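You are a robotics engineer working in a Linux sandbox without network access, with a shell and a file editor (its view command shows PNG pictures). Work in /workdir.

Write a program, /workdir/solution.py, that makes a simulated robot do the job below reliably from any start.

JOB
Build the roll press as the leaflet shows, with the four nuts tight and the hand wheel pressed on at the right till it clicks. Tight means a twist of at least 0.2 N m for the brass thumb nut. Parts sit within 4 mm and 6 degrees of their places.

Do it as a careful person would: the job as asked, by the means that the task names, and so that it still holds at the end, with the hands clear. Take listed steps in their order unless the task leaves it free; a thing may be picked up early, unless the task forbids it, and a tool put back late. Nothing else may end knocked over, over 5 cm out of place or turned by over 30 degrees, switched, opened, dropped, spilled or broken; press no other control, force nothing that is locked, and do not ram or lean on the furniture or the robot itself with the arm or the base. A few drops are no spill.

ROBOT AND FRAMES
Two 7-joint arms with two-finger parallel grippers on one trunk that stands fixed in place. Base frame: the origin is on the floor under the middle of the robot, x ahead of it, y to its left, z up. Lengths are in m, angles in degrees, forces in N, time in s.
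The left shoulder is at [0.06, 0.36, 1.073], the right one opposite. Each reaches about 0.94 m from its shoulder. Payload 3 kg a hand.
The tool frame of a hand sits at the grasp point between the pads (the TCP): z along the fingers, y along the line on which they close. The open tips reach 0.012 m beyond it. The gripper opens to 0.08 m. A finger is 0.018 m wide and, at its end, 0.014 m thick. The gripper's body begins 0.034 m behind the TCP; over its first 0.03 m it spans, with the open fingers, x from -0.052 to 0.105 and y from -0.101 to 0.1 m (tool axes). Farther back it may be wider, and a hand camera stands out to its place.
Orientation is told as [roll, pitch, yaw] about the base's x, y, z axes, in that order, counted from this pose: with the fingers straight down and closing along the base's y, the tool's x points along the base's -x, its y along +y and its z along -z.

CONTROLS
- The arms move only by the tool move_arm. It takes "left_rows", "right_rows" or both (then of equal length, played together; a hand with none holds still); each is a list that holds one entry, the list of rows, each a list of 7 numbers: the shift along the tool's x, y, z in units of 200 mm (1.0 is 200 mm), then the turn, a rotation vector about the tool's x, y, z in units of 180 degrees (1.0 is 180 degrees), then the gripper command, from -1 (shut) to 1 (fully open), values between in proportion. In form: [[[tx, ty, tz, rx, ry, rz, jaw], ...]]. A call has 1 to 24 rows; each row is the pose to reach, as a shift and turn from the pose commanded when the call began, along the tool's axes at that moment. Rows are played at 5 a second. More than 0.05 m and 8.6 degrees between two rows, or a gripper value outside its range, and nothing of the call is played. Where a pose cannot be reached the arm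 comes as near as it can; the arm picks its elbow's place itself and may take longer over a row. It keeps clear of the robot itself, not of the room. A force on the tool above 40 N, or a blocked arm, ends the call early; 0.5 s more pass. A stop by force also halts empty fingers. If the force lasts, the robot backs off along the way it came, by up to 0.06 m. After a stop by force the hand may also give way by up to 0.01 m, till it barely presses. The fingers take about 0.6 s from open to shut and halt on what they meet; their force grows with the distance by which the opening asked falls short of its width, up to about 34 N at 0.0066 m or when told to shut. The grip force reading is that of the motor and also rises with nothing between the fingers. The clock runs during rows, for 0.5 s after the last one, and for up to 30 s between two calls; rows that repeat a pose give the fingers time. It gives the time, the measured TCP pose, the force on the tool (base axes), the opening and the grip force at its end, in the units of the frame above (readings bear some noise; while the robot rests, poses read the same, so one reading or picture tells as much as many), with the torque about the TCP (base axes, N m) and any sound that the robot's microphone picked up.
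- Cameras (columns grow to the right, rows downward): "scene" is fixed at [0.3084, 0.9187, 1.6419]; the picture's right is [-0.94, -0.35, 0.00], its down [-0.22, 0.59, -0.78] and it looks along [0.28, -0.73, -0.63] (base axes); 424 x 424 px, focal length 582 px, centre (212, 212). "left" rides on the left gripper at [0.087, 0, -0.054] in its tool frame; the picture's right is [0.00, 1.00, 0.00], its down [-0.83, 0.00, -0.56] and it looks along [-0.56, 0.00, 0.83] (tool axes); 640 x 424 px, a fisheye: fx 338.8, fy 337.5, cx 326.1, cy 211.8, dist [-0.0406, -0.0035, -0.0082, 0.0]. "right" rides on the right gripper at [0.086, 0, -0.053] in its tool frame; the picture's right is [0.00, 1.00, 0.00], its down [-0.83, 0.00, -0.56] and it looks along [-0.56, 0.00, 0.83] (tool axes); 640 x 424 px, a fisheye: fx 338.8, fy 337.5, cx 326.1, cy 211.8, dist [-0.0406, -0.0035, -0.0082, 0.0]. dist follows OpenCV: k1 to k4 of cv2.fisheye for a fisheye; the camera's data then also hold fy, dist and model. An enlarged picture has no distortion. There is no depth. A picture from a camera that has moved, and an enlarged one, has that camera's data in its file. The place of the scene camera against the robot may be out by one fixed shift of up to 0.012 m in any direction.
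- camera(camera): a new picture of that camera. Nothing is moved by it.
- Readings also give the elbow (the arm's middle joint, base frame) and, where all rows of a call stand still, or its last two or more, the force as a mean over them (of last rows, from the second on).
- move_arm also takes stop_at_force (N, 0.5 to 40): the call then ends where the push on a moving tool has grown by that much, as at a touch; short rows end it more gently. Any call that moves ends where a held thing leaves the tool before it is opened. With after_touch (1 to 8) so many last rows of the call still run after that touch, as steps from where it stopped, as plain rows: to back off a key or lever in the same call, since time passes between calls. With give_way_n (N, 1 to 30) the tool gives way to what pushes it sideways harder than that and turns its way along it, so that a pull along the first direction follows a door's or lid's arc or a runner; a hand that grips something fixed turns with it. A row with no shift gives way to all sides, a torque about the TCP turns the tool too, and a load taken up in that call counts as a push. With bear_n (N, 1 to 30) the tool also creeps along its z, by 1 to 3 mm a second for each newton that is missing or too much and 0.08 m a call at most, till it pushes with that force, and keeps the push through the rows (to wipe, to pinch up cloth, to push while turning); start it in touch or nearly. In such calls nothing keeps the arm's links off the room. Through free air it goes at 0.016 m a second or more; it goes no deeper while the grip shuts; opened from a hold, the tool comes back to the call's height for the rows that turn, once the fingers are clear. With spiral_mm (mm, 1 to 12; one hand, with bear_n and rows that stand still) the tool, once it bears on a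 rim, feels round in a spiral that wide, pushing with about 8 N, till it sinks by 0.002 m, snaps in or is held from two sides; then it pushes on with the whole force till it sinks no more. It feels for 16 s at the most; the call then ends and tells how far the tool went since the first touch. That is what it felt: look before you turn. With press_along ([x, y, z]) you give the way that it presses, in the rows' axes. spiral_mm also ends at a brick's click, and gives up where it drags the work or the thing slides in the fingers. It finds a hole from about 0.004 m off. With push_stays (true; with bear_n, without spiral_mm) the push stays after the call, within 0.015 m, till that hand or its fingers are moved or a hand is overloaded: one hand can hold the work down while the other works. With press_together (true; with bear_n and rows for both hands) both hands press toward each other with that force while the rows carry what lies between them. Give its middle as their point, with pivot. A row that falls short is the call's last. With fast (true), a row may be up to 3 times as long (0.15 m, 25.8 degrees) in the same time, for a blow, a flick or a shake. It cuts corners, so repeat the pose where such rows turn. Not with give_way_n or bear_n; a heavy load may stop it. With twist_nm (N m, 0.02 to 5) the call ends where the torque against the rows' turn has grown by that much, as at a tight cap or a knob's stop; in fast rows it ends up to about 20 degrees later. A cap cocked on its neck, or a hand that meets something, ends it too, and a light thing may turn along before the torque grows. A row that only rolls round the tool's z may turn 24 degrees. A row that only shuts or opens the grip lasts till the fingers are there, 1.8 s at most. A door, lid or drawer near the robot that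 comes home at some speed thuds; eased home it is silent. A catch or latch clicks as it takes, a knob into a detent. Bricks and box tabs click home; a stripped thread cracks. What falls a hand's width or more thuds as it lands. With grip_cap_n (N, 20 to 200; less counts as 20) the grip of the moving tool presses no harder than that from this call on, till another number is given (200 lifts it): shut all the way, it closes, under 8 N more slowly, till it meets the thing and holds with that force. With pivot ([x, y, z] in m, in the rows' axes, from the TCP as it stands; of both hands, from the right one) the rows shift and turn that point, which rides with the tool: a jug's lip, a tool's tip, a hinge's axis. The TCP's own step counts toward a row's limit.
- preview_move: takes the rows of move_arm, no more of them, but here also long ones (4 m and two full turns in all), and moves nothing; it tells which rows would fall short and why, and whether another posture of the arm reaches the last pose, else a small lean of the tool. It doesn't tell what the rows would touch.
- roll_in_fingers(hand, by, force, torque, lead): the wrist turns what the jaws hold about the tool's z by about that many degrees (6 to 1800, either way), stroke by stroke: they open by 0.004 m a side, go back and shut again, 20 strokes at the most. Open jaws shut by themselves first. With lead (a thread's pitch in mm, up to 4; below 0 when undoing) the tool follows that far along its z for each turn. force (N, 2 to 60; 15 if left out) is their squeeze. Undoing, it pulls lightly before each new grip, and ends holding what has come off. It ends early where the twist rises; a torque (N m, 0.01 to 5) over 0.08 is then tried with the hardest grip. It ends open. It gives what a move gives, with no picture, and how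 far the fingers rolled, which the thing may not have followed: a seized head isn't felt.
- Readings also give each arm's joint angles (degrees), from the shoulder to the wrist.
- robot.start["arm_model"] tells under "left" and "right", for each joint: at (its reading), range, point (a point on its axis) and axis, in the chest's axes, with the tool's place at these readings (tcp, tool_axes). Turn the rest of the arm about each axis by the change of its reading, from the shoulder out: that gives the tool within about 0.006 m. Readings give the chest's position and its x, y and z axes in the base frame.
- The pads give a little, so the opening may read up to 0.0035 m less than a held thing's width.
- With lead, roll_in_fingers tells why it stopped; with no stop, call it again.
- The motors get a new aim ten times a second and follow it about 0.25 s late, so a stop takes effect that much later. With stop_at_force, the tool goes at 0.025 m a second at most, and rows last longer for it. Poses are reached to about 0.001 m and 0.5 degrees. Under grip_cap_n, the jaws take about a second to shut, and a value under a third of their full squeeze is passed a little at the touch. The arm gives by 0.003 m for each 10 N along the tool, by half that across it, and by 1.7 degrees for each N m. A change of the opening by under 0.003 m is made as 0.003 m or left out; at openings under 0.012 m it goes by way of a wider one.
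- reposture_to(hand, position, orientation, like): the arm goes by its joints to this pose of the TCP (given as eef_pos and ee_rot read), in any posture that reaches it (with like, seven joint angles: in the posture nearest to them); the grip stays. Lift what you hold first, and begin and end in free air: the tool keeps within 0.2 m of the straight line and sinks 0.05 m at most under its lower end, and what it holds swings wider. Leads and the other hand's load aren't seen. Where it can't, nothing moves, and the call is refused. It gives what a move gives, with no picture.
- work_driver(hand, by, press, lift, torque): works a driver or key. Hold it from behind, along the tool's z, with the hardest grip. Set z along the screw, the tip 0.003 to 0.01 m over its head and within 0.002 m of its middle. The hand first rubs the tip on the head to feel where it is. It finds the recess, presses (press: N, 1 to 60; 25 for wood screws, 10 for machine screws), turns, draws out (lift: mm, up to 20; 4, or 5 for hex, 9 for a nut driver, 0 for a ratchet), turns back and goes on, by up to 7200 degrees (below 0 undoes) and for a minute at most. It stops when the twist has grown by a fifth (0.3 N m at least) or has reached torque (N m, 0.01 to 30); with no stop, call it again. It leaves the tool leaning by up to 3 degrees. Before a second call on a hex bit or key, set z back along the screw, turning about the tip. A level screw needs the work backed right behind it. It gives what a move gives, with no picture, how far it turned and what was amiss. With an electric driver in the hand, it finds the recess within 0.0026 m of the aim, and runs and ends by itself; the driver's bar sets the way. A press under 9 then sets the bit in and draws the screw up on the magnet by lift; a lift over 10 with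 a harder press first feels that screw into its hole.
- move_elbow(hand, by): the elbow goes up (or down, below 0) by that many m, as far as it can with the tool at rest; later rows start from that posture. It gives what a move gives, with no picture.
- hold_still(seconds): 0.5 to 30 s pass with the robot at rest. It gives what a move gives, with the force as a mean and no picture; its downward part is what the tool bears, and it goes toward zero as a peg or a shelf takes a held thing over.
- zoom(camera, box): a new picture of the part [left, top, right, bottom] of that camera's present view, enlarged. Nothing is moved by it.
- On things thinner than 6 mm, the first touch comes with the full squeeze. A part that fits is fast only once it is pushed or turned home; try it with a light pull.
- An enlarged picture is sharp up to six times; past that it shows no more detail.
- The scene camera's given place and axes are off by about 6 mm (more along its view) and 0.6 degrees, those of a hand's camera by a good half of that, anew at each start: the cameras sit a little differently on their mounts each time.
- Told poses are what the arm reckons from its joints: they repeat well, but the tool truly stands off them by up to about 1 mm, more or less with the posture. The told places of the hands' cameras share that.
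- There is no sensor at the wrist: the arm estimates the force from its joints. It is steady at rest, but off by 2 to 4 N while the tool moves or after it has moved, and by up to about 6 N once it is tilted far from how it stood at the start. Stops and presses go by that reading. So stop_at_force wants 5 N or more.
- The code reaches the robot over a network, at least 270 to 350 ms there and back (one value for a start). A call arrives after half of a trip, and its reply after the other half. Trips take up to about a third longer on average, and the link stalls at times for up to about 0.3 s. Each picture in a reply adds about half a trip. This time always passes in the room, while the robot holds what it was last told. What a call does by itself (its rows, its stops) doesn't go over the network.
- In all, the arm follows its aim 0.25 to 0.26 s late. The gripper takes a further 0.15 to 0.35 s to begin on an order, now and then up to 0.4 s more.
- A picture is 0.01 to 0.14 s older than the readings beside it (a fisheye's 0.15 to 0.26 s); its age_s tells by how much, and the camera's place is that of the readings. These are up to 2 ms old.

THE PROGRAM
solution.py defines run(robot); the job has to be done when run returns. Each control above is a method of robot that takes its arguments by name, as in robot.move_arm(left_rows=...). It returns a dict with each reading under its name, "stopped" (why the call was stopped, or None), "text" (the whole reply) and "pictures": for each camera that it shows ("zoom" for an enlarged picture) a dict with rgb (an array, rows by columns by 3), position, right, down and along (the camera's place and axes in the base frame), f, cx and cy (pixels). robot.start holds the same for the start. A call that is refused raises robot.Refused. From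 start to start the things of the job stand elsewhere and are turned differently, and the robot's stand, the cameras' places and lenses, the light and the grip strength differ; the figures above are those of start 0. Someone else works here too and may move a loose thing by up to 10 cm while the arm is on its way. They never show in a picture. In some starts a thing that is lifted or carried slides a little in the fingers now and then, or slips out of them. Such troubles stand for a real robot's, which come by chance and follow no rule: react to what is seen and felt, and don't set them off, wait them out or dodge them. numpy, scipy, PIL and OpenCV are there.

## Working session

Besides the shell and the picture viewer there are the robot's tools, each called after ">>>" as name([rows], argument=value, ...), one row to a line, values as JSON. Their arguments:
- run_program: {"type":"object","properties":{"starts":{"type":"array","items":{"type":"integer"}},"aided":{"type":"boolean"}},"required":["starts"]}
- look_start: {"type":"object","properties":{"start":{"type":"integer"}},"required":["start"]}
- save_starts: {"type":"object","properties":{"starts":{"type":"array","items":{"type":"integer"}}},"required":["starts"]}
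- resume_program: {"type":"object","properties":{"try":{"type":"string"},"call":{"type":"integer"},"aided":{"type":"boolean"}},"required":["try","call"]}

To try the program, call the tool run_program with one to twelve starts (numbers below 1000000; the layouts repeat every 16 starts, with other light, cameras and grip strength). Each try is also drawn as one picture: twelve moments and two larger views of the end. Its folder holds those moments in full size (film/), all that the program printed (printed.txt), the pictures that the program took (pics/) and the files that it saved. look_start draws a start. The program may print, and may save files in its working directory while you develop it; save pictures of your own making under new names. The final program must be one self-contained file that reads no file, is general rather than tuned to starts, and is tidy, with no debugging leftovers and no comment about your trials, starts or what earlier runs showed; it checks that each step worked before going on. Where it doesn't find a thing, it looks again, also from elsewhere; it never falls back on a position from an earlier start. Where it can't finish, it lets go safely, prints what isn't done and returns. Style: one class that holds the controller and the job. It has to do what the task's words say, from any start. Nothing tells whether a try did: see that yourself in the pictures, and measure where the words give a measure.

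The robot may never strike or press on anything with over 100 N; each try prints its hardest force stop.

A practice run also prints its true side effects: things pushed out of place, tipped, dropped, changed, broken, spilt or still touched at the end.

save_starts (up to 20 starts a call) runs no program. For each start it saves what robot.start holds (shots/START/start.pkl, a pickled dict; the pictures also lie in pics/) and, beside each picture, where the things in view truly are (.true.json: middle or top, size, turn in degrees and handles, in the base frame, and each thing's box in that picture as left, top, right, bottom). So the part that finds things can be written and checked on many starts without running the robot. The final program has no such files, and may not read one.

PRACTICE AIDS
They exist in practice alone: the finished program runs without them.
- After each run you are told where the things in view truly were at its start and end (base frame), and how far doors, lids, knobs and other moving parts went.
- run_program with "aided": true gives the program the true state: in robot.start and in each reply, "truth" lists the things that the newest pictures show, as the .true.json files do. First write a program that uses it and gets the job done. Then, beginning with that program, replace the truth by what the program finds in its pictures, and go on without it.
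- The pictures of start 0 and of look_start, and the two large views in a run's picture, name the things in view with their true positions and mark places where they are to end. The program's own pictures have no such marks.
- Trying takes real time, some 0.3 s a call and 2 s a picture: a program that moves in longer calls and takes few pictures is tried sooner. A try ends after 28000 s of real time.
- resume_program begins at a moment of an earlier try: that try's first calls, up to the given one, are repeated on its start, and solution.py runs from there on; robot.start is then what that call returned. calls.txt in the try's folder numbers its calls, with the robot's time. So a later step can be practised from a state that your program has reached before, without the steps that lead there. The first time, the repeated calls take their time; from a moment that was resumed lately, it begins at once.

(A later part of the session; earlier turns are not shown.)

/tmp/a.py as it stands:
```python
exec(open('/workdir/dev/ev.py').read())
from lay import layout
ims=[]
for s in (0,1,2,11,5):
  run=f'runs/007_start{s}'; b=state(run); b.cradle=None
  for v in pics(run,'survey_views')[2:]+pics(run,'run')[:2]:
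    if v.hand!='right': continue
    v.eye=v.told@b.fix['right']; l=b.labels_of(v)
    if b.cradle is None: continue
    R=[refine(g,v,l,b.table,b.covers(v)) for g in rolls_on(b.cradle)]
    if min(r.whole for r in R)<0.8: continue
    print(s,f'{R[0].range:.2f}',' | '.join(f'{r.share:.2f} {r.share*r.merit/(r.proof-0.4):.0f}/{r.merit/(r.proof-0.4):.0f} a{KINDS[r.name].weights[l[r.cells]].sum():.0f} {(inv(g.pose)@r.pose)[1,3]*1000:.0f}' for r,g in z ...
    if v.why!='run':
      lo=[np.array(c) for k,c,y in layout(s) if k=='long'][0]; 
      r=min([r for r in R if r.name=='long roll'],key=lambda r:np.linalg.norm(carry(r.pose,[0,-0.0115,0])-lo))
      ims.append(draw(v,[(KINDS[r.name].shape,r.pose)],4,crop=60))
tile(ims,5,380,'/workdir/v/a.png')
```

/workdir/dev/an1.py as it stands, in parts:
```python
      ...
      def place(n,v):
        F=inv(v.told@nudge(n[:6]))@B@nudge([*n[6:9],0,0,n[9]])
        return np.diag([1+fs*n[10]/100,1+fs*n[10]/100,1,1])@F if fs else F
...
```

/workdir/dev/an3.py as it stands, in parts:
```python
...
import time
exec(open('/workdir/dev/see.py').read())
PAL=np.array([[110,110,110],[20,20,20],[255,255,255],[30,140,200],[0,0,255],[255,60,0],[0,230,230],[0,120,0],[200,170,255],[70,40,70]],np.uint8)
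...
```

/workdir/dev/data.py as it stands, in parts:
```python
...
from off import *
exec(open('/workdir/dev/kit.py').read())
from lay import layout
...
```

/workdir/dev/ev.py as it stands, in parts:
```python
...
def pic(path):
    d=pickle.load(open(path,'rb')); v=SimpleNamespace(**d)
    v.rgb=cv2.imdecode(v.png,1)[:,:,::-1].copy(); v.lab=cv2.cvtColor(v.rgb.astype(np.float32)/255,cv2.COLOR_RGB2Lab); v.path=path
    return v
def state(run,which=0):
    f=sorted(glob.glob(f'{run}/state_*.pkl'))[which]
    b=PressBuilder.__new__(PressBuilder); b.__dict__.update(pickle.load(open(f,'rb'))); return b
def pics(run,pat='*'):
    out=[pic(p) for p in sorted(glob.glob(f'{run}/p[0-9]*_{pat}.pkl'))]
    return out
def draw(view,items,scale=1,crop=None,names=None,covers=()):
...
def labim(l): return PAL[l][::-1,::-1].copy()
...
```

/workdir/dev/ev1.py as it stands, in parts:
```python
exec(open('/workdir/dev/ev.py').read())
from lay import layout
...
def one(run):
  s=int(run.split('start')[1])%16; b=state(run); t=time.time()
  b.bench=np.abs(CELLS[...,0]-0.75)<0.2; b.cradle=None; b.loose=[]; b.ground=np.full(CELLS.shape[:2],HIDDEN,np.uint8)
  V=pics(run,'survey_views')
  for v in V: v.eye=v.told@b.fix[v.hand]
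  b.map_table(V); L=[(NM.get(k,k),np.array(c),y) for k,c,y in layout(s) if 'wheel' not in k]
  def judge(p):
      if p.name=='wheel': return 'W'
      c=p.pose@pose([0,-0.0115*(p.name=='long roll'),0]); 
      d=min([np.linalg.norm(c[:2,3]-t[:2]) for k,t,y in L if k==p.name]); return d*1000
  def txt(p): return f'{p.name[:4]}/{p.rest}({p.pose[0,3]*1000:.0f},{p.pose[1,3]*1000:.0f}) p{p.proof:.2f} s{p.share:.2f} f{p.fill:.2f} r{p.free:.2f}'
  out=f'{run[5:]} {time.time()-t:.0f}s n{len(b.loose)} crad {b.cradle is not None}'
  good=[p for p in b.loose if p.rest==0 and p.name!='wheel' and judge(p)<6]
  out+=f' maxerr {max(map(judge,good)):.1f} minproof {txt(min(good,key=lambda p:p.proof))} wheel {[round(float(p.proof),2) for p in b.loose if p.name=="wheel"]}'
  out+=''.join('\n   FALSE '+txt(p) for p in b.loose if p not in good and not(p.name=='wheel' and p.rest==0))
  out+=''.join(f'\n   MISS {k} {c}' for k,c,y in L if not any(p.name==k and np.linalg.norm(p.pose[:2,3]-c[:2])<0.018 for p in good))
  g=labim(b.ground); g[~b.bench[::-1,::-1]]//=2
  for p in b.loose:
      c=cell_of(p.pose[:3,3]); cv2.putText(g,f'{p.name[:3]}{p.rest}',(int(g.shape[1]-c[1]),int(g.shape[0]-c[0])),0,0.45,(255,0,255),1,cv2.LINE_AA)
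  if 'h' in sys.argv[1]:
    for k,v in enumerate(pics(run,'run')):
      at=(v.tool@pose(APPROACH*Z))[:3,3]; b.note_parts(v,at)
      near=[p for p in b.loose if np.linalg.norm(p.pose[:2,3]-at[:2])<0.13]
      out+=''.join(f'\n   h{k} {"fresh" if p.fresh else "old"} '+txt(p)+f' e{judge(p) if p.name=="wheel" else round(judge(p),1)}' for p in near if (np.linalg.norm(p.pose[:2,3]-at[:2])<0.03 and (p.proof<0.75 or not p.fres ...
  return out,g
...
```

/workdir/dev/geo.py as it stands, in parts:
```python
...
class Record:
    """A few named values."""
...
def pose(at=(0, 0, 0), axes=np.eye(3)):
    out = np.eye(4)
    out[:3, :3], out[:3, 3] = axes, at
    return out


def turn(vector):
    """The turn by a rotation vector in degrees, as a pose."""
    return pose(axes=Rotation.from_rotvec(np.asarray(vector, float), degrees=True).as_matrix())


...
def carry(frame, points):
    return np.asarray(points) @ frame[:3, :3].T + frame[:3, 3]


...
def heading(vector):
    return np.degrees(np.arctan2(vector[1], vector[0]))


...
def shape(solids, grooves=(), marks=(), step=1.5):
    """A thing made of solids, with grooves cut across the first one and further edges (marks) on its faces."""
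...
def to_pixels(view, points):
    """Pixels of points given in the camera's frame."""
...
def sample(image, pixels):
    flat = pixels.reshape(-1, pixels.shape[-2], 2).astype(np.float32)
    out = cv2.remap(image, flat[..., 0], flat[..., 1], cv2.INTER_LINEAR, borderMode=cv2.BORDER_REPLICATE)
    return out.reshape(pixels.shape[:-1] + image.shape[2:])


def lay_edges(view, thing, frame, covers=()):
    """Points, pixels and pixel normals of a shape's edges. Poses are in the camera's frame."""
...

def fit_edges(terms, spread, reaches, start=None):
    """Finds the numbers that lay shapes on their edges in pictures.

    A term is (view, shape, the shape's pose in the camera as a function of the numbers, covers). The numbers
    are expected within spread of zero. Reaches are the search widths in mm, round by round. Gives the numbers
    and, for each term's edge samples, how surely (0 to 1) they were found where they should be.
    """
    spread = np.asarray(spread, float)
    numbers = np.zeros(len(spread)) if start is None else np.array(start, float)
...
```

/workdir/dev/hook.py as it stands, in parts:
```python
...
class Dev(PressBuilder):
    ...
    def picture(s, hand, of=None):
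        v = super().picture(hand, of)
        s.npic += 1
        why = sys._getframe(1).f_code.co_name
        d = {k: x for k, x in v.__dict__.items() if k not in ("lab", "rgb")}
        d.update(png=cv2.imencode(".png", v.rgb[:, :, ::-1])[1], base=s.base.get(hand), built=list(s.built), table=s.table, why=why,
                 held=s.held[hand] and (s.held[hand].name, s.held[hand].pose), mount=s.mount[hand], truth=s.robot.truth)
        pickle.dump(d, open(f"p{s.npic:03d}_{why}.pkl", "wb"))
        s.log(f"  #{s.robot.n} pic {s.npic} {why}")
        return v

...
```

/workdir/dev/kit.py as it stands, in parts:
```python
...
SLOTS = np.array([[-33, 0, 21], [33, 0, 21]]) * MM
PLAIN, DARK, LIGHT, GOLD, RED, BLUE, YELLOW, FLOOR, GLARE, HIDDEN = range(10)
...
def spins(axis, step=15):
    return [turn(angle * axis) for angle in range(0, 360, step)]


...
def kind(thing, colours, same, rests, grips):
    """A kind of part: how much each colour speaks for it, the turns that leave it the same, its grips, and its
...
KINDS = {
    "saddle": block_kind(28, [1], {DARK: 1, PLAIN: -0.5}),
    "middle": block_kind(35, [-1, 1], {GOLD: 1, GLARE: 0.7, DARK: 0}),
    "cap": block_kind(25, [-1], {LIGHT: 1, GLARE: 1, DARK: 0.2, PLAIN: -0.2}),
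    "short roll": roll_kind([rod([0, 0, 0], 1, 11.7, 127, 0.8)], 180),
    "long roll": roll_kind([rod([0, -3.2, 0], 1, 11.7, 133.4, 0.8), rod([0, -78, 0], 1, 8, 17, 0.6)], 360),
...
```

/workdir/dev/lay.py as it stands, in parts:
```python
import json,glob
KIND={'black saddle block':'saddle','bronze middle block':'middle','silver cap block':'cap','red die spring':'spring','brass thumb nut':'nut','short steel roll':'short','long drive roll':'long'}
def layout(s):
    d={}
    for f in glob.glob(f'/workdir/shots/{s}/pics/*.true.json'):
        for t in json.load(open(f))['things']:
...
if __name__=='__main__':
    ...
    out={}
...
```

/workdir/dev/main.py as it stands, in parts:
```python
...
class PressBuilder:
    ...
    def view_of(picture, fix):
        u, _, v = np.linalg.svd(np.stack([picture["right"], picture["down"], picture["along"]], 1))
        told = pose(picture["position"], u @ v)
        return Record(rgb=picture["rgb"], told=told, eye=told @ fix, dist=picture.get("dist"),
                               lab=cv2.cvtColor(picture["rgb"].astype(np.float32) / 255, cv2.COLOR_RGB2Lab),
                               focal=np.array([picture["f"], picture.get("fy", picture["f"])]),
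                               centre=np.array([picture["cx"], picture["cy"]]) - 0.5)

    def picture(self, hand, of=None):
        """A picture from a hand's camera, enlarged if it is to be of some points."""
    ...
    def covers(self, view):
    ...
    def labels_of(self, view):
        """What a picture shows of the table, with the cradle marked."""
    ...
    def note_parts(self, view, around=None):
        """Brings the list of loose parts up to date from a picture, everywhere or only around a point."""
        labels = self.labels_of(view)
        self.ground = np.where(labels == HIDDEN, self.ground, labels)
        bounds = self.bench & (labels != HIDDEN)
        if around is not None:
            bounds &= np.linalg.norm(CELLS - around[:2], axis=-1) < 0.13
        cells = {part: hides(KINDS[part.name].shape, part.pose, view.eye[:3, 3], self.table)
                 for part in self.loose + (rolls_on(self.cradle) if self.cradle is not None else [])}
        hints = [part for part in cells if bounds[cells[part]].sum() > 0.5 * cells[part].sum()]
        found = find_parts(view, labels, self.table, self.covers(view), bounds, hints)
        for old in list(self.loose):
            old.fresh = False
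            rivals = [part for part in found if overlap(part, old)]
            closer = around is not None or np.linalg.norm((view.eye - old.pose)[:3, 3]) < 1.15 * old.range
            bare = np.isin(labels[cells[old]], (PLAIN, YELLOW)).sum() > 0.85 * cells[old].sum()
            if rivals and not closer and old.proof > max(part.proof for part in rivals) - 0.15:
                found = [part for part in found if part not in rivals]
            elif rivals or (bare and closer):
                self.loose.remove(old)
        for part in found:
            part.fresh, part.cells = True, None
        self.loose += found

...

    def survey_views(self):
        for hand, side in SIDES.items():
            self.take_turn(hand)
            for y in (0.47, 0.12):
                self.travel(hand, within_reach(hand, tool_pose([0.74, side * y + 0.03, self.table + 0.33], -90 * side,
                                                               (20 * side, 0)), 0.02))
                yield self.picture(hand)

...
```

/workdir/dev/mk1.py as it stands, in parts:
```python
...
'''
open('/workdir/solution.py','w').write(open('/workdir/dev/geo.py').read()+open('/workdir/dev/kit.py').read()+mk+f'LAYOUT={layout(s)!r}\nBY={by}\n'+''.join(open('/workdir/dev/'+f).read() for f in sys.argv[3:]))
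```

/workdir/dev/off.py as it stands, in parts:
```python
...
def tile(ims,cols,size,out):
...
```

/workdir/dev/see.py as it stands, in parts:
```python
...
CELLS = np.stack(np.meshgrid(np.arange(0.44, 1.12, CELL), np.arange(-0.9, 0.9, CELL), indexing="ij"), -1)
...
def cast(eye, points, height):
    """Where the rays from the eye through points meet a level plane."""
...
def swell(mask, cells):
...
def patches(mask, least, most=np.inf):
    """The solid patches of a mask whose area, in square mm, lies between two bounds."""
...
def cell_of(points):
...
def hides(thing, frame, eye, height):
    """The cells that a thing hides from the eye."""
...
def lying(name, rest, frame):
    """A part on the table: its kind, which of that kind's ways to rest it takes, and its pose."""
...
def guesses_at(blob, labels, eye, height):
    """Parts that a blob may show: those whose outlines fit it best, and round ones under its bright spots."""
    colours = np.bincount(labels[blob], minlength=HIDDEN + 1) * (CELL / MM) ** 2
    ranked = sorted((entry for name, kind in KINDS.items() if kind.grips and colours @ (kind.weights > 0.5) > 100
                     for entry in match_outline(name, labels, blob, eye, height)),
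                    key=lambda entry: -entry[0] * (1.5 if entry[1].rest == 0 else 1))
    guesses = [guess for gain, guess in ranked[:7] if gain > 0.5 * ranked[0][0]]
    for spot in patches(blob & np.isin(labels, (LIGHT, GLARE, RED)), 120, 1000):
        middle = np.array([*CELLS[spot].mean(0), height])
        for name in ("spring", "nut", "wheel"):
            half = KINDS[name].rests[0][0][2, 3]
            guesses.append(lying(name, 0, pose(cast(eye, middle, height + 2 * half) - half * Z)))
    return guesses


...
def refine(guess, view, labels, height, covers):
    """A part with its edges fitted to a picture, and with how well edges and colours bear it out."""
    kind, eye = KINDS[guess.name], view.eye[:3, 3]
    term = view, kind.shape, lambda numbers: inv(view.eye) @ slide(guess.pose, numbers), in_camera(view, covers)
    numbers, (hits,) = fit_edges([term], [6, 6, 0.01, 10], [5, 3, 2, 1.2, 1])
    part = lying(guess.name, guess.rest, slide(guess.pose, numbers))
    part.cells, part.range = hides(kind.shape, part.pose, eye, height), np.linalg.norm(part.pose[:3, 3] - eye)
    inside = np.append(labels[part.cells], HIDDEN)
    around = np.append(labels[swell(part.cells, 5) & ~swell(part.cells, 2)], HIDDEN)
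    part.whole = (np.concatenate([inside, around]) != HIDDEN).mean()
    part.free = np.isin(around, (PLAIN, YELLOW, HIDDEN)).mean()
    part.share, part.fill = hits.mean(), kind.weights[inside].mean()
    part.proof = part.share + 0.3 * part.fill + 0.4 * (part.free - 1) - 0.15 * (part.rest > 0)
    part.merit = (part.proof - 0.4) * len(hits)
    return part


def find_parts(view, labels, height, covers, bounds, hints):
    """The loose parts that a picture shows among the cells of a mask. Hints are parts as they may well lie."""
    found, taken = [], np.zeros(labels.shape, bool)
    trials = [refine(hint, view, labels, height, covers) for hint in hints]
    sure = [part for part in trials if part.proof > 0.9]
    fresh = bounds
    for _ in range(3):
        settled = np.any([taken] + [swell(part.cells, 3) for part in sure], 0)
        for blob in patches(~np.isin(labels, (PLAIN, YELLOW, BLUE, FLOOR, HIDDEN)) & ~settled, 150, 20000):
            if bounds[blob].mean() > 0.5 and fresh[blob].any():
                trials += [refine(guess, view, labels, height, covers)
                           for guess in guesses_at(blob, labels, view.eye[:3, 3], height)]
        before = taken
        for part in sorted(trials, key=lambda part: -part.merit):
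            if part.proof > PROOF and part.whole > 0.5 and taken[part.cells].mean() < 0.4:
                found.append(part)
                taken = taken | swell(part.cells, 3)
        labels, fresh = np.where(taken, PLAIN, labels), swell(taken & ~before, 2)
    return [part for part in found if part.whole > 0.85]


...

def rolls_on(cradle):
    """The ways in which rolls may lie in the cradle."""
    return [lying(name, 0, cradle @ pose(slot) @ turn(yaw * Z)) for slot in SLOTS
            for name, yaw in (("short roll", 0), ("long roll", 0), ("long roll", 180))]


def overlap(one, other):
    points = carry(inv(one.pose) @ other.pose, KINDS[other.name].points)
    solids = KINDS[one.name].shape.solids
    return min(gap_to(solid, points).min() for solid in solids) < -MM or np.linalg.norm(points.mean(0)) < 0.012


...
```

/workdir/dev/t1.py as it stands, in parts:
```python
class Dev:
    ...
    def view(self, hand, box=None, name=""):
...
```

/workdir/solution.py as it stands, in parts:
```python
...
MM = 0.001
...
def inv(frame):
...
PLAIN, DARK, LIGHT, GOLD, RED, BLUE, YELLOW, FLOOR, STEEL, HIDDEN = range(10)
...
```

View /workdir/v/a.png

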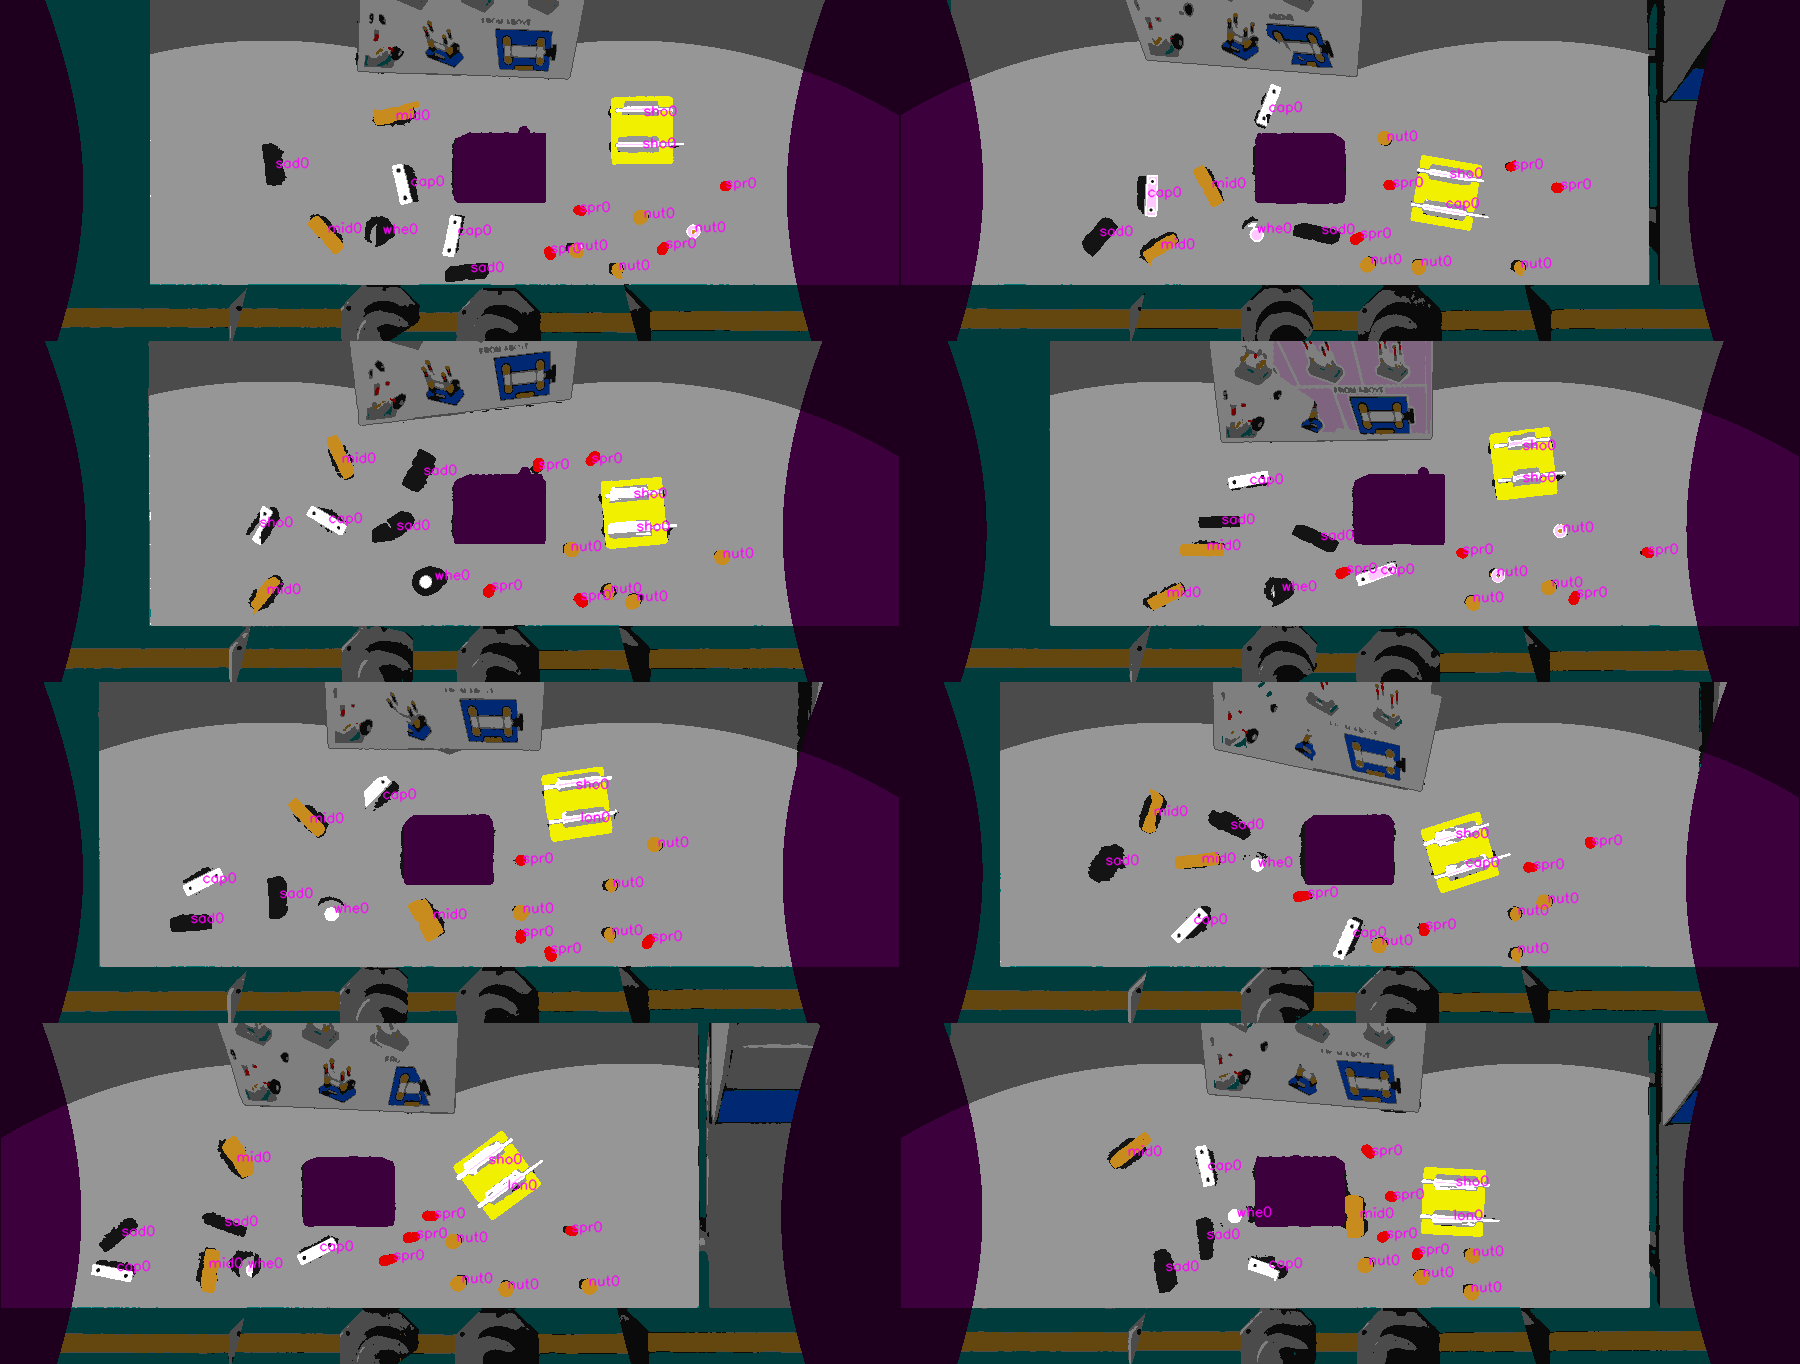

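```bash
cd /workdir; sed -i 's/b.cradle=None$/b.cradle=None; b.bench=np.abs(CELLS[...,0]-0.77)<0.21/' /tmp/a.py; python3 /tmp/a.py
```

```text
0 0.43 .72 206/287 a376 -1 | .62 207/335 a404 -1 | .62 199/323 a383 1 | .69 199/288 a394 -1 | .56 188/335 a401 -1 | .60 193/323 a402 1
0 0.16 .60 161/269 a474 -1 | .62 196/316 a507 -1 | .50 150/298 a482 1 | .58 136/234 a364 -1 | .52 146/283 a376 -1 | .58 136/234 a364 1
1 0.40 .61 160/264 a398 0 | .60 181/301 a422 0 | .52 157/301 a403 -0 | .70 183/262 a397 1 | .59 176/299 a404 1 | .59 176/299 a403 -1
2 0.44 .60 171/287 a390 -1 | .54 182/336 a421 0 | .52 167/322 a397 1 | .73 208/287 a412 -1 | .64 214/335 a420 -1 | .62 201/322 a420 1
11 0.41 .75 212/285 a637 -1 | .64 212/332 a672 -1 | .64 206/322 a644 1 | .57 165/288 a595 -1 | .48 162/336 a605 -1 | .49 159/324 a602 1
11 0.16 .74 174/235 a547 -1 | .76 211/277 a585 -1 | .74 174/235 a547 1 | .67 180/267 a832 -1 | .56 169/300 a842 -1 | .58 174/298 a841 1
11 0.14 .68 179/265 a810 -1 | .69 208/304 a848 -1 | .57 170/298 a818 1 | .67 160/238 a802 -1 | .57 159/280 a814 -1 | .67 160/238 a802 1
5 0.40 .62 179/288 a478 -0 | .60 194/323 a513 -0 | .51 166/328 a485 0 | .60 175/290 a554 -0 | .53 174/326 a560 -0 | .49 162/333 a561 -0
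```

View /workdir/v/a.png

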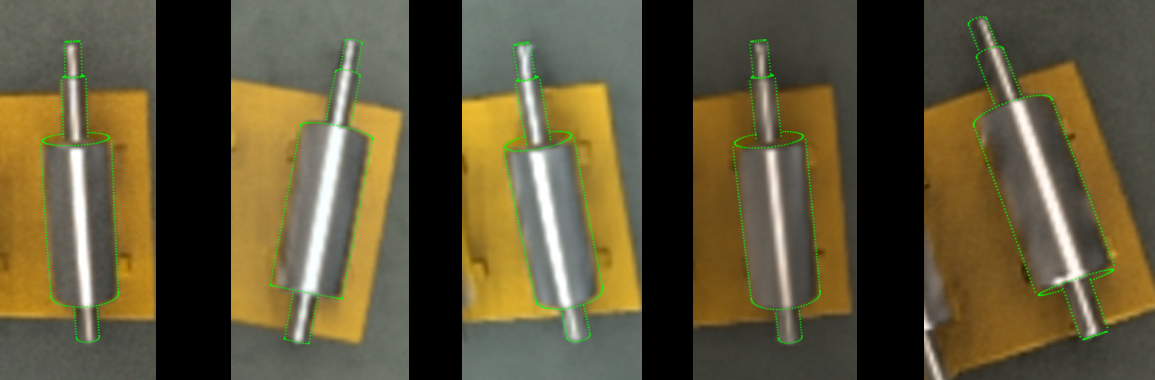

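```bash
cd /workdir; python3 - <<'E'
p='dev/see.py'; s=open(p).read()
s=s.replace('''for name, kind in KINDS.items() if kind.grips and colours @ (kind.weights > 0.5) > 100
''','''for name, kind in KINDS.items()
                     if name not in ("long roll", "cradle") and colours @ (kind.weights > 0.5) > 100
''')
s=s.replace('''    part.merit = (part.proof - 0.4) * len(hits)
    return part
''','''    part.merit = (part.proof - 0.4) * len(hits) + 0.1 * part.fill * len(inside)
    return part


def name_roll(part, view, labels, height):
    """Tells the long roll from the short one, and which way it lies, by looking for its stub at both ends."""
    patch = np.stack(np.meshgrid(np.arange(-9, 10), np.arange(-83, -71, 2), 0), -1)[:, :, 0] * MM
    contrasts = []
    for end in spins(Z, 180):
        points = carry(part.pose @ end, patch)
        pixels = to_pixels(view, carry(inv(view.eye), points))
        cells = np.clip(cell_of(cast(view.eye[:3, 3], points, height)), 0, np.array(labels.shape) - 1)
        across = sample(view.lab, pixels).mean(0)
        contrast = np.minimum(*(np.linalg.norm(across[6:13] - flank.mean(0), axis=1) for flank in (across[:3], across[-3:])))
        contrasts.append(contrast.max() if (labels[cells[..., 0], cells[..., 1]] != HIDDEN).all() else np.nan)
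    part.stub = contrasts
    if any(contrast > 7 for contrast in contrasts):
        part.name, part.pose = "long roll", part.pose @ spins(Z, 180)[np.nanargmax(contrasts)]
    elif all(contrast < 5 for contrast in contrasts):
        part.name = "short roll"
''')
s=s.replace('''    trials = [refine(hint, view, labels, height, covers) for hint in hints]
    sure = [part for part in trials if part.proof > 0.9]
''','''    trials = [refine(hint, view, labels, height, covers) for hint in hints]
    sure = [part for part in trials if part.proof > (0.65 if "roll" in part.name else 0.9)]
''')
s=s.replace('''        labels, fresh = np.where(taken, PLAIN, labels), swell(taken & ~before, 2)
''','''        labels, fresh = np.where(taken & (labels != HIDDEN), PLAIN, labels), swell(taken & ~before, 2)
    for part in found:
        if "roll" in part.name:
            name_roll(part, view, labels, height)
''')
a=s.index('def rolls_on'); b=s.index('def overlap'); s=s[:a]+s[b:]
open(p,'w').write(s)
p='dev/main.py'; s=open(p).read()
s=s.replace('''        cells = {part: hides(KINDS[part.name].shape, part.pose, view.eye[:3, 3], self.table)
                 for part in self.loose + (rolls_on(self.cradle) if self.cradle is not None else [])}
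''','''        slots = [] if self.cradle is None else [lying("short roll", 0, self.cradle @ pose(slot)) for slot in SLOTS]
        slots = [slot for slot in slots if not any(overlap(slot, part) for part in self.loose if "roll" in part.name)]
        cells = {part: hides(KINDS[part.name].shape, part.pose, view.eye[:3, 3], self.table)
                 for part in self.loose + slots}
''')
open(p,'w').write(s)
p='dev/kit.py'; s=open(p).read()
s=s.replace("{LIGHT: 1, GLARE: 1, DARK: 0.2, PLAIN: -0.2}","{LIGHT: 1, GLARE: 1, DARK: 0.5, PLAIN: -0.2}")
open(p,'w').write(s)
p='dev/ev1.py'; s=open(p).read()
s=s.replace("""r{p.free:.2f}'""","""r{p.free:.2f}'+(str(np.round(p.stub)) if hasattr(p,'stub') else '')""")
s=s.replace("""  out+=''.join('\\n   FALSE""","""  out+=str([np.round(p.stub).tolist() for p in b.loose if 'roll' in p.name])
  out+=''.join('\\n   FALSE""")
open(p,'w').write(s)
E
OMP_NUM_THREADS=1 python3 dev/ev1.py h runs/007_*
```

```text
007_start0 5s n17 crad True maxerr 2.4 minproof shor/0(892,-386) p.80 s.69 f.36 r1.00[1. 1.] wheel [.76][[37.0, .0], [1.0, 1.0]]
   h1 fresh long/0(826,-386) p.71 s.62 f.34 r.98[6.  2.] e2.0
007_start1 4s n17 crad True maxerr 2.2 minproof long/0(703,-188) p.72 s.61 f.39 r.99[33.  1.] wheel [.81][[1.0, 1.0], [33.0, 1.0]]
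007_start11 5s n17 crad True maxerr 3.2 minproof shor/0(810,-367) p.74 s.57 f.56 r1.00[1. 1.] wheel [1.18][[1.0, 1.0], [37.0, .0], [1.0, 1.0]]
   FALSE shor/0(751,382) p.53 s.36 f.58 r1.00[1. 1.]
   MISS cap [.753 .374 .752]
   h2 fresh cap/1(752,372) p.53 s.58 f.69 r.73 e2.5
007_start2 4s n17 crad True maxerr 1.9 minproof long/0(841,-353) p.69 s.60 f.36 r.96[41.  .] wheel [.95][[1.0, nan], [41.0, .0]]
007_start3 5s n17 crad True maxerr 2.8 minproof long/0(843,-259) p.75 s.64 f.38 r1.00[nan  1.] wheel [.72][[nan, 1.0], [nan, 1.0]]
   h0 fresh shor/0(908,-251) p.67 s.51 f.55 r1.00[nan  2.] e.8
   h1 fresh long/0(844,-261) p.74 s.58 f.54 r.99[nan  2.] e.5
   h2 fresh sadd/0(578,543) p.61 s.46 f.89 r.73 e68.8
007_start5 5s n17 crad True maxerr 2.8 minproof long/0(749,-230) p.75 s.62 f.47 r.97[42.  1.] wheel [.57][[1.0, 1.0], [42.0, 1.0]]
   h0 fresh sadd/0(757,489) p.72 s.57 f.92 r.69 e1.2
007_start7 4s n17 crad True maxerr 1.9 minproof long/0(789,-115) p.79 s.61 f.61 r.98[36.  1.] wheel [.79][[1.0, 1.0], [36.0, 1.0]]
   h4 fresh spri/0(666,32) p1.01 s.78 f.81 r.96 e44.3
007_start8 5s n17 crad True maxerr 2.3 minproof long/0(731,-206) p.76 s.63 f.45 r.98[38.  1.] wheel [.8][[.0, .0], [38.0, 1.0]]
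   h1 old midd/0(859,446) p1.06 s.93 f.94 r.61 e2.3
   h2 old spri/0(859,-42) p1.24 s.94 f.99 r1.00 e1.1
```

```bash
cd /workdir; sed -i 's/contrast > 7 for/contrast > 4.5 for/; s/contrast < 5 for/contrast < 3 for/' dev/see.py; cat > /tmp/a.py <<'E'
exec(open('/workdir/dev/ev.py').read())
run='runs/007_start11'; b=state(run); b.cradle=None; b.bench=np.abs(CELLS[...,0]-0.77)<0.21; ims=[]
T=lying('cap',0,pose([0.753,0.374,0.7525])@turn((58+90)*Z))
for v in pics(run,'survey_views')[:2]+pics(run,'run')[2:3]:
    v.eye=v.told@b.fix[v.hand]; l=b.labels_of(v); r=refine(T,v,l,b.table,b.covers(v)); print(r.share,r.fill,r.free,r.whole,r.proof)
    ims.append(draw(v,[(KINDS['cap'].shape,r.pose)],3,crop=50))
    c=cell_of(T.pose[:3,3]); ims.append(labim(l[c[0]-40:c[0]+40,c[1]-40:c[1]+40]))
    for blob in patches(~np.isin(l,(PLAIN,YELLOW,BLUE,FLOOR,HIDDEN)),150,20000):
        if (blob&r.cells).any():
            for g in guesses_at(blob,l,v.eye[:3,3],b.table):
                q=refine(g,v,l,b.table,b.covers(v)); print('  ',g.name,g.rest,(g.pose-T.pose)[:2,3]*1000,round(heading(g.pose[:3,0])),round(q.proof,2))
tile(ims,6,300,'/workdir/v/a.png')
E
python3 /tmp/a.py
```

```text
0.73729044 0.6847482 0.8746987951807229 0.9981981981981982 0.8925944476529777
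   short roll 0 [-1.389  5.843] 60 0.53
   cap 0 [-1.288 -3.955] 150 0.47
   cap 1 [ 0.721 -1.261] 150 0.41
   cap 1 [ 0.721 -1.261] -30 0.4
   cap 3 [-1.288 -3.955] 150 0.38
0.4900395 0.3106928 0.8259803921568627 0.4822761194029851 0.5136394608254526
   short roll 0 [  0.517 -21.938] 90 0.18
   wheel 0 [  6.309 -23.545] 0 0.27
   cap 0 [ -1.297 -10.696] 162 0.41
   wheel 1 [  4.02  -30.616] 168 0.23
   wheel 1 [  4.02  -30.616] -12 0.01
   wheel 2 [  8.232 -15.856] 0 0.19
   cap 1 [-1.238 -7.806] 156 0.12
   spring 0 [ 16.566 -13.845] 0 0.08
   nut 0 [ 17.202 -10.428] 0 0.36
   wheel 0 [ 16.072 -16.503] 0 0.26
0.9104606 0.73623186 0.6911447084233261 0.9982653946227233 1.0077880158537664
   short roll 0 [-6.702  1.137] 72 0.23
   wheel 0 [-18.445   6.012] 0 0.25
   cap 0 [-4.178 -2.525] 162 0.3
   wheel 1 [-21.299  14.416] 24 0.06
   wheel 1 [-21.299  14.416] -156 -0.02
   cap 1 [ 0.947 -3.62 ] 156 0.5
   cap 1 [ 0.947 -3.62 ] -24 0.53
```

View /workdir/v/a.png

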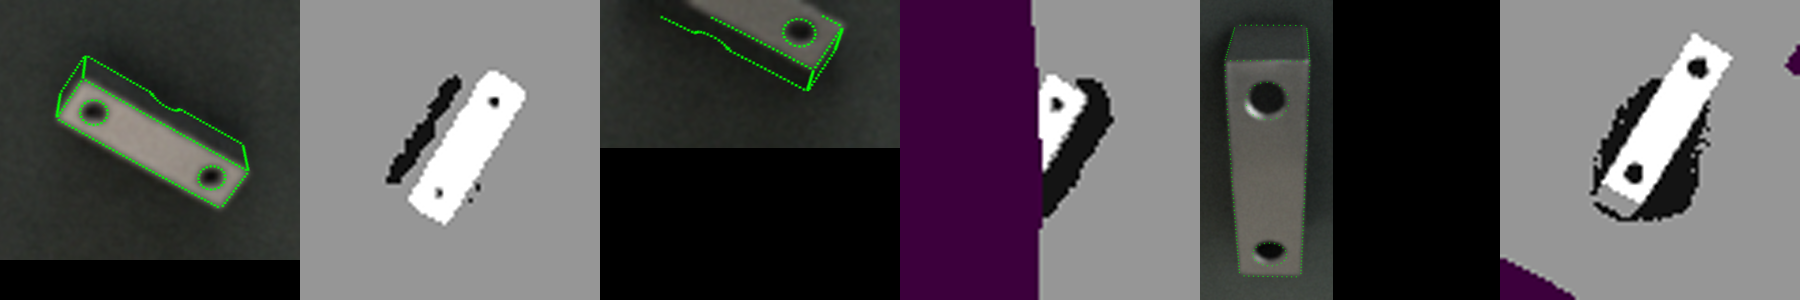

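```bash
cd /workdir; python3 - <<'E'
p='dev/geo.py'; s=open(p).read()
s=s.replace('''def fit_edges(''','''def edge_maps(lab):
    """How strong an edge each pixel has across each of six directions."""
    smooth = cv2.GaussianBlur(lab, (0, 0), 1.2)
    down, right = np.gradient(smooth, axis=(0, 1))
    return np.array([np.linalg.norm(np.cos(angle) * right + np.sin(angle) * down, axis=2) ** 0.5
                     for angle in np.arange(6) * np.pi / 6])


def sweep(view, thing, place, covers, ticks):
    """The numbers, among all mixes of their ticks, that lay a shape on the strongest edges."""
    points, pixels, normals = lay_edges(view, thing, place(np.zeros(len(ticks))), covers)
    spots = pixels
    for axis, values in zip(np.eye(len(ticks)), ticks):
        moves = [to_pixels(view, carry(place(value * axis), points)) - pixels for value in values]
        spots = spots[..., None, :, :] + np.float32(moves)
    column, row = np.moveaxis(np.clip(spots + 0.5, 0, np.array(view.lab.shape[1::-1]) - 1).astype(int), -1, 0)
    facing = np.round(np.arctan2(normals[:, 1], normals[:, 0]) * 6 / np.pi).astype(int) % 6
    strength = view.edges[facing, row, column].sum(-1)
    return np.array([values[n] for values, n in zip(ticks, np.unravel_index(strength.argmax(), strength.shape))])


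def fit_edges(''')
open(p,'w').write(s)
p='dev/see.py'; s=open(p).read()
s=s.replace('''    numbers, (hits,) = fit_edges([term], [6, 6, 0.01, 10], [5, 3, 2, 1.2, 1])
''','''    shifts, yaws = np.arange(-7.5, 8, 1.25), np.arange(-15, 16, 2.5) if kind.rests[guess.rest][1] > 1 else [0]
    start = sweep(*term, [shifts, shifts, [0], yaws])
    numbers, (hits,) = fit_edges([term], [9, 9, 0.01, 15], [2.5, 1.8, 1.2, 1], start)
''')
open(p,'w').write(s)
p='dev/main.py'; s=open(p).read()
s=s.replace('''        return Record(rgb=picture["rgb"], told=told, eye=told @ fix, dist=picture.get("dist"),
                               lab=cv2.cvtColor(picture["rgb"].astype(np.float32) / 255, cv2.COLOR_RGB2Lab),
                               focal=np.array([picture["f"], picture.get("fy", picture["f"])]),
                               centre=np.array([picture["cx"], picture["cy"]]) - 0.5)
''','''        lab = cv2.cvtColor(picture["rgb"].astype(np.float32) / 255, cv2.COLOR_RGB2Lab)
        return Record(rgb=picture["rgb"], lab=lab, edges=edge_maps(lab), told=told, eye=told @ fix,
                      focal=np.array([picture["f"], picture.get("fy", picture["f"])]), dist=picture.get("dist"),
                      centre=np.array([picture["cx"], picture["cy"]]) - 0.5)
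''')
open(p,'w').write(s)
p='dev/hook.py'; s=open(p).read().replace('("lab", "rgb")','("lab", "rgb", "edges")'); open(p,'w').write(s)
p='dev/ev.py'; s=open(p).read().replace('v.path=path','v.path=path; v.edges=edge_maps(v.lab)'); open(p,'w').write(s)
E
OMP_NUM_THREADS=1 python3 dev/ev1.py h runs/007_*
```

```text
007_start0 6s n17 crad True maxerr 5.6 minproof long/0(827,-387) p.80 s.70 f.36 r.98[37.  .] wheel [.76][[1.0, 1.0], [37.0, .0]]
   h1 fresh long/0(826,-386) p.70 s.61 f.34 r.98[6.  2.] e1.9
007_start1 5s n17 crad True maxerr 1.6 minproof long/0(703,-188) p.73 s.61 f.40 r.99[ 1. 34.] wheel [.81][[1.0, 1.0], [1.0, 34.0]]
007_start11 5s n17 crad True maxerr 3.2 minproof shor/0(812,-364) p.67 s.50 f.57 r.99[1. 1.] wheel [1.18][[37.0, .0], [1.0, 1.0]]
   h0 fresh long/0(811,-364) p.89 s.71 f.60 r.98[. 9.] e71.5
   h1 fresh long/0(813,-364) p.77 s.62 f.50 r.99[nan  1.] e73.4
   h5 old long/0(813,-364) p.77 s.62 f.50 r.99[nan  1.] e73.4
007_start2 6s n17 crad True maxerr 4.0 minproof long/0(841,-353) p.69 s.60 f.36 r.96[41.  .] wheel [.95][[1.0, nan], [41.0, .0]]
007_start3 7s n17 crad True maxerr 5.6 minproof long/0(843,-259) p.75 s.64 f.38 r1.00[nan  1.] wheel [.72][[1.0, 1.0], [nan, 1.0]]
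   h0 fresh shor/0(908,-251) p.68 s.51 f.55 r1.00[nan  1.] e.7
   h2 fresh sadd/0(578,543) p.61 s.46 f.89 r.73 e68.8
007_start5 7s n17 crad True maxerr 2.8 minproof long/0(749,-230) p.74 s.62 f.47 r.97[42.  1.] wheel [.57][[1.0, 1.0], [42.0, 1.0]]
   h0 fresh sadd/0(757,489) p.72 s.57 f.92 r.69 e1.2
007_start7 5s n17 crad True maxerr 5.6 minproof long/0(789,-115) p.79 s.61 f.61 r.98[36.  1.] wheel [.79][[1.0, 1.0], [36.0, 1.0]]
   h4 fresh spri/0(666,32) p1.01 s.78 f.81 r.96 e44.3
007_start8 7s n17 crad True maxerr 2.3 minproof shor/0(798,-210) p.65 s.51 f.48 r1.00[. 1.] wheel [.8][[38.0, 1.0], [.0, 1.0]]
   h1 old midd/0(859,446) p1.06 s.93 f.94 r.61 e2.3
   h2 old spri/0(859,-42) p1.24 s.94 f.99 r1.00 e1.1
```

```bash
cd /workdir; python3 - <<'E'
p='dev/see.py'; s=open(p).read()
s=s.replace('contrast > 4.5 for','contrast > 15 for')
s=s.replace('''    start = sweep(*term, [shifts, shifts, [0], yaws])
    numbers, (hits,) = fit_edges([term], [9, 9, 0.01, 15], [2.5, 1.8, 1.2, 1], start)
''','''    numbers, hits = best_fit(term, [shifts, shifts, [0], yaws], [9, 9, 0.01, 15])
''')
open(p,'w').write(s)
p='dev/geo.py'; s=open(p).read().rstrip('\n')+'''


def best_fit(term, ticks, spread):
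    """The better of two edge fits of one shape: from where it is expected, and from the best of a sweep."""
    fits = [fit_edges([term], spread, [2.5, 1.8, 1.2, 1, 1], start) for start in (None, sweep(*term, ticks))]
    numbers, (hits,) = max(fits, key=lambda fit: fit[1][0].mean())
    return numbers, hits
'''
open(p,'w').write(s)
p='dev/ev1.py'; s=open(p).read()
s=s.replace("""maxerr {max(map(judge,good)):.1f}""","""maxerr {max(map(judge,good)):.1f} {txt(max(good,key=judge))}""")
s=s.replace("""  out+=str([np.round(p.stub).tolist() for p in b.loose if 'roll' in p.name])\n""","")
open(p,'w').write(s)
E
OMP_NUM_THREADS=1 python3 dev/ev1.py h runs/007_*
```

```text
007_start0 8s n17 crad True maxerr 5.6 shor/0(898,-385) p.81 s.71 f.35 r1.00[1. 1.] minproof long/0(827,-387) p.81 s.71 f.36 r.98[38.  1.] wheel [.76]
   h1 fresh long/0(826,-386) p.71 s.61 f.34 r.98[6.  2.] e1.9
007_start1 7s n17 crad True maxerr 1.6 nut/0(588,-341) p1.05 s.78 f.89 r1.00 minproof long/0(703,-188) p.73 s.61 f.39 r.99[33.  1.] wheel [.81]
007_start11 8s n17 crad True maxerr 3.2 midd/0(880,218) p.87 s.64 f.85 r.95 minproof shor/0(810,-367) p.74 s.57 f.56 r1.00[1. 1.] wheel [1.18]
007_start2 8s n17 crad True maxerr 4.0 shor/0(911,-343) p.84 s.73 f.35 r1.00[ 1. nan] minproof long/0(841,-353) p.68 s.59 f.36 r.96[41.  .] wheel [.95]
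007_start3 9s n17 crad True maxerr 5.6 shor/0(913,-249) p.86 s.74 f.42 r.99[1. 1.] minproof long/0(843,-259) p.75 s.64 f.38 r1.00[nan  1.] wheel [.72]
   h0 fresh shor/0(908,-251) p.67 s.51 f.55 r1.00[nan  1.] e.6
   h2 fresh sadd/0(578,543) p.61 s.45 f.89 r.73 e68.8
007_start5 10s n17 crad True maxerr 2.8 cap/0(614,-3) p.97 s.75 f.76 r.97 minproof long/0(749,-230) p.75 s.62 f.46 r.97[42.  1.] wheel [.57]
   h0 fresh sadd/0(757,489) p.73 s.58 f.92 r.69 e1.2
007_start7 7s n17 crad True maxerr 1.9 midd/0(847,427) p1.14 s.94 f.93 r.81 minproof long/0(789,-115) p.79 s.62 f.61 r.98[36.  1.] wheel [.79]
   h4 fresh spri/0(666,32) p1.04 s.81 f.81 r.96 e44.3
007_start8 11s n17 crad True maxerr 2.3 midd/0(859,446) p1.06 s.93 f.94 r.61 minproof long/0(731,-206) p.76 s.63 f.45 r.98[38.  1.] wheel [.8]
   h1 old midd/0(859,446) p1.06 s.93 f.94 r.61 e2.3
   h2 old spri/0(859,-42) p1.24 s.94 f.99 r1.00 e1.1
```

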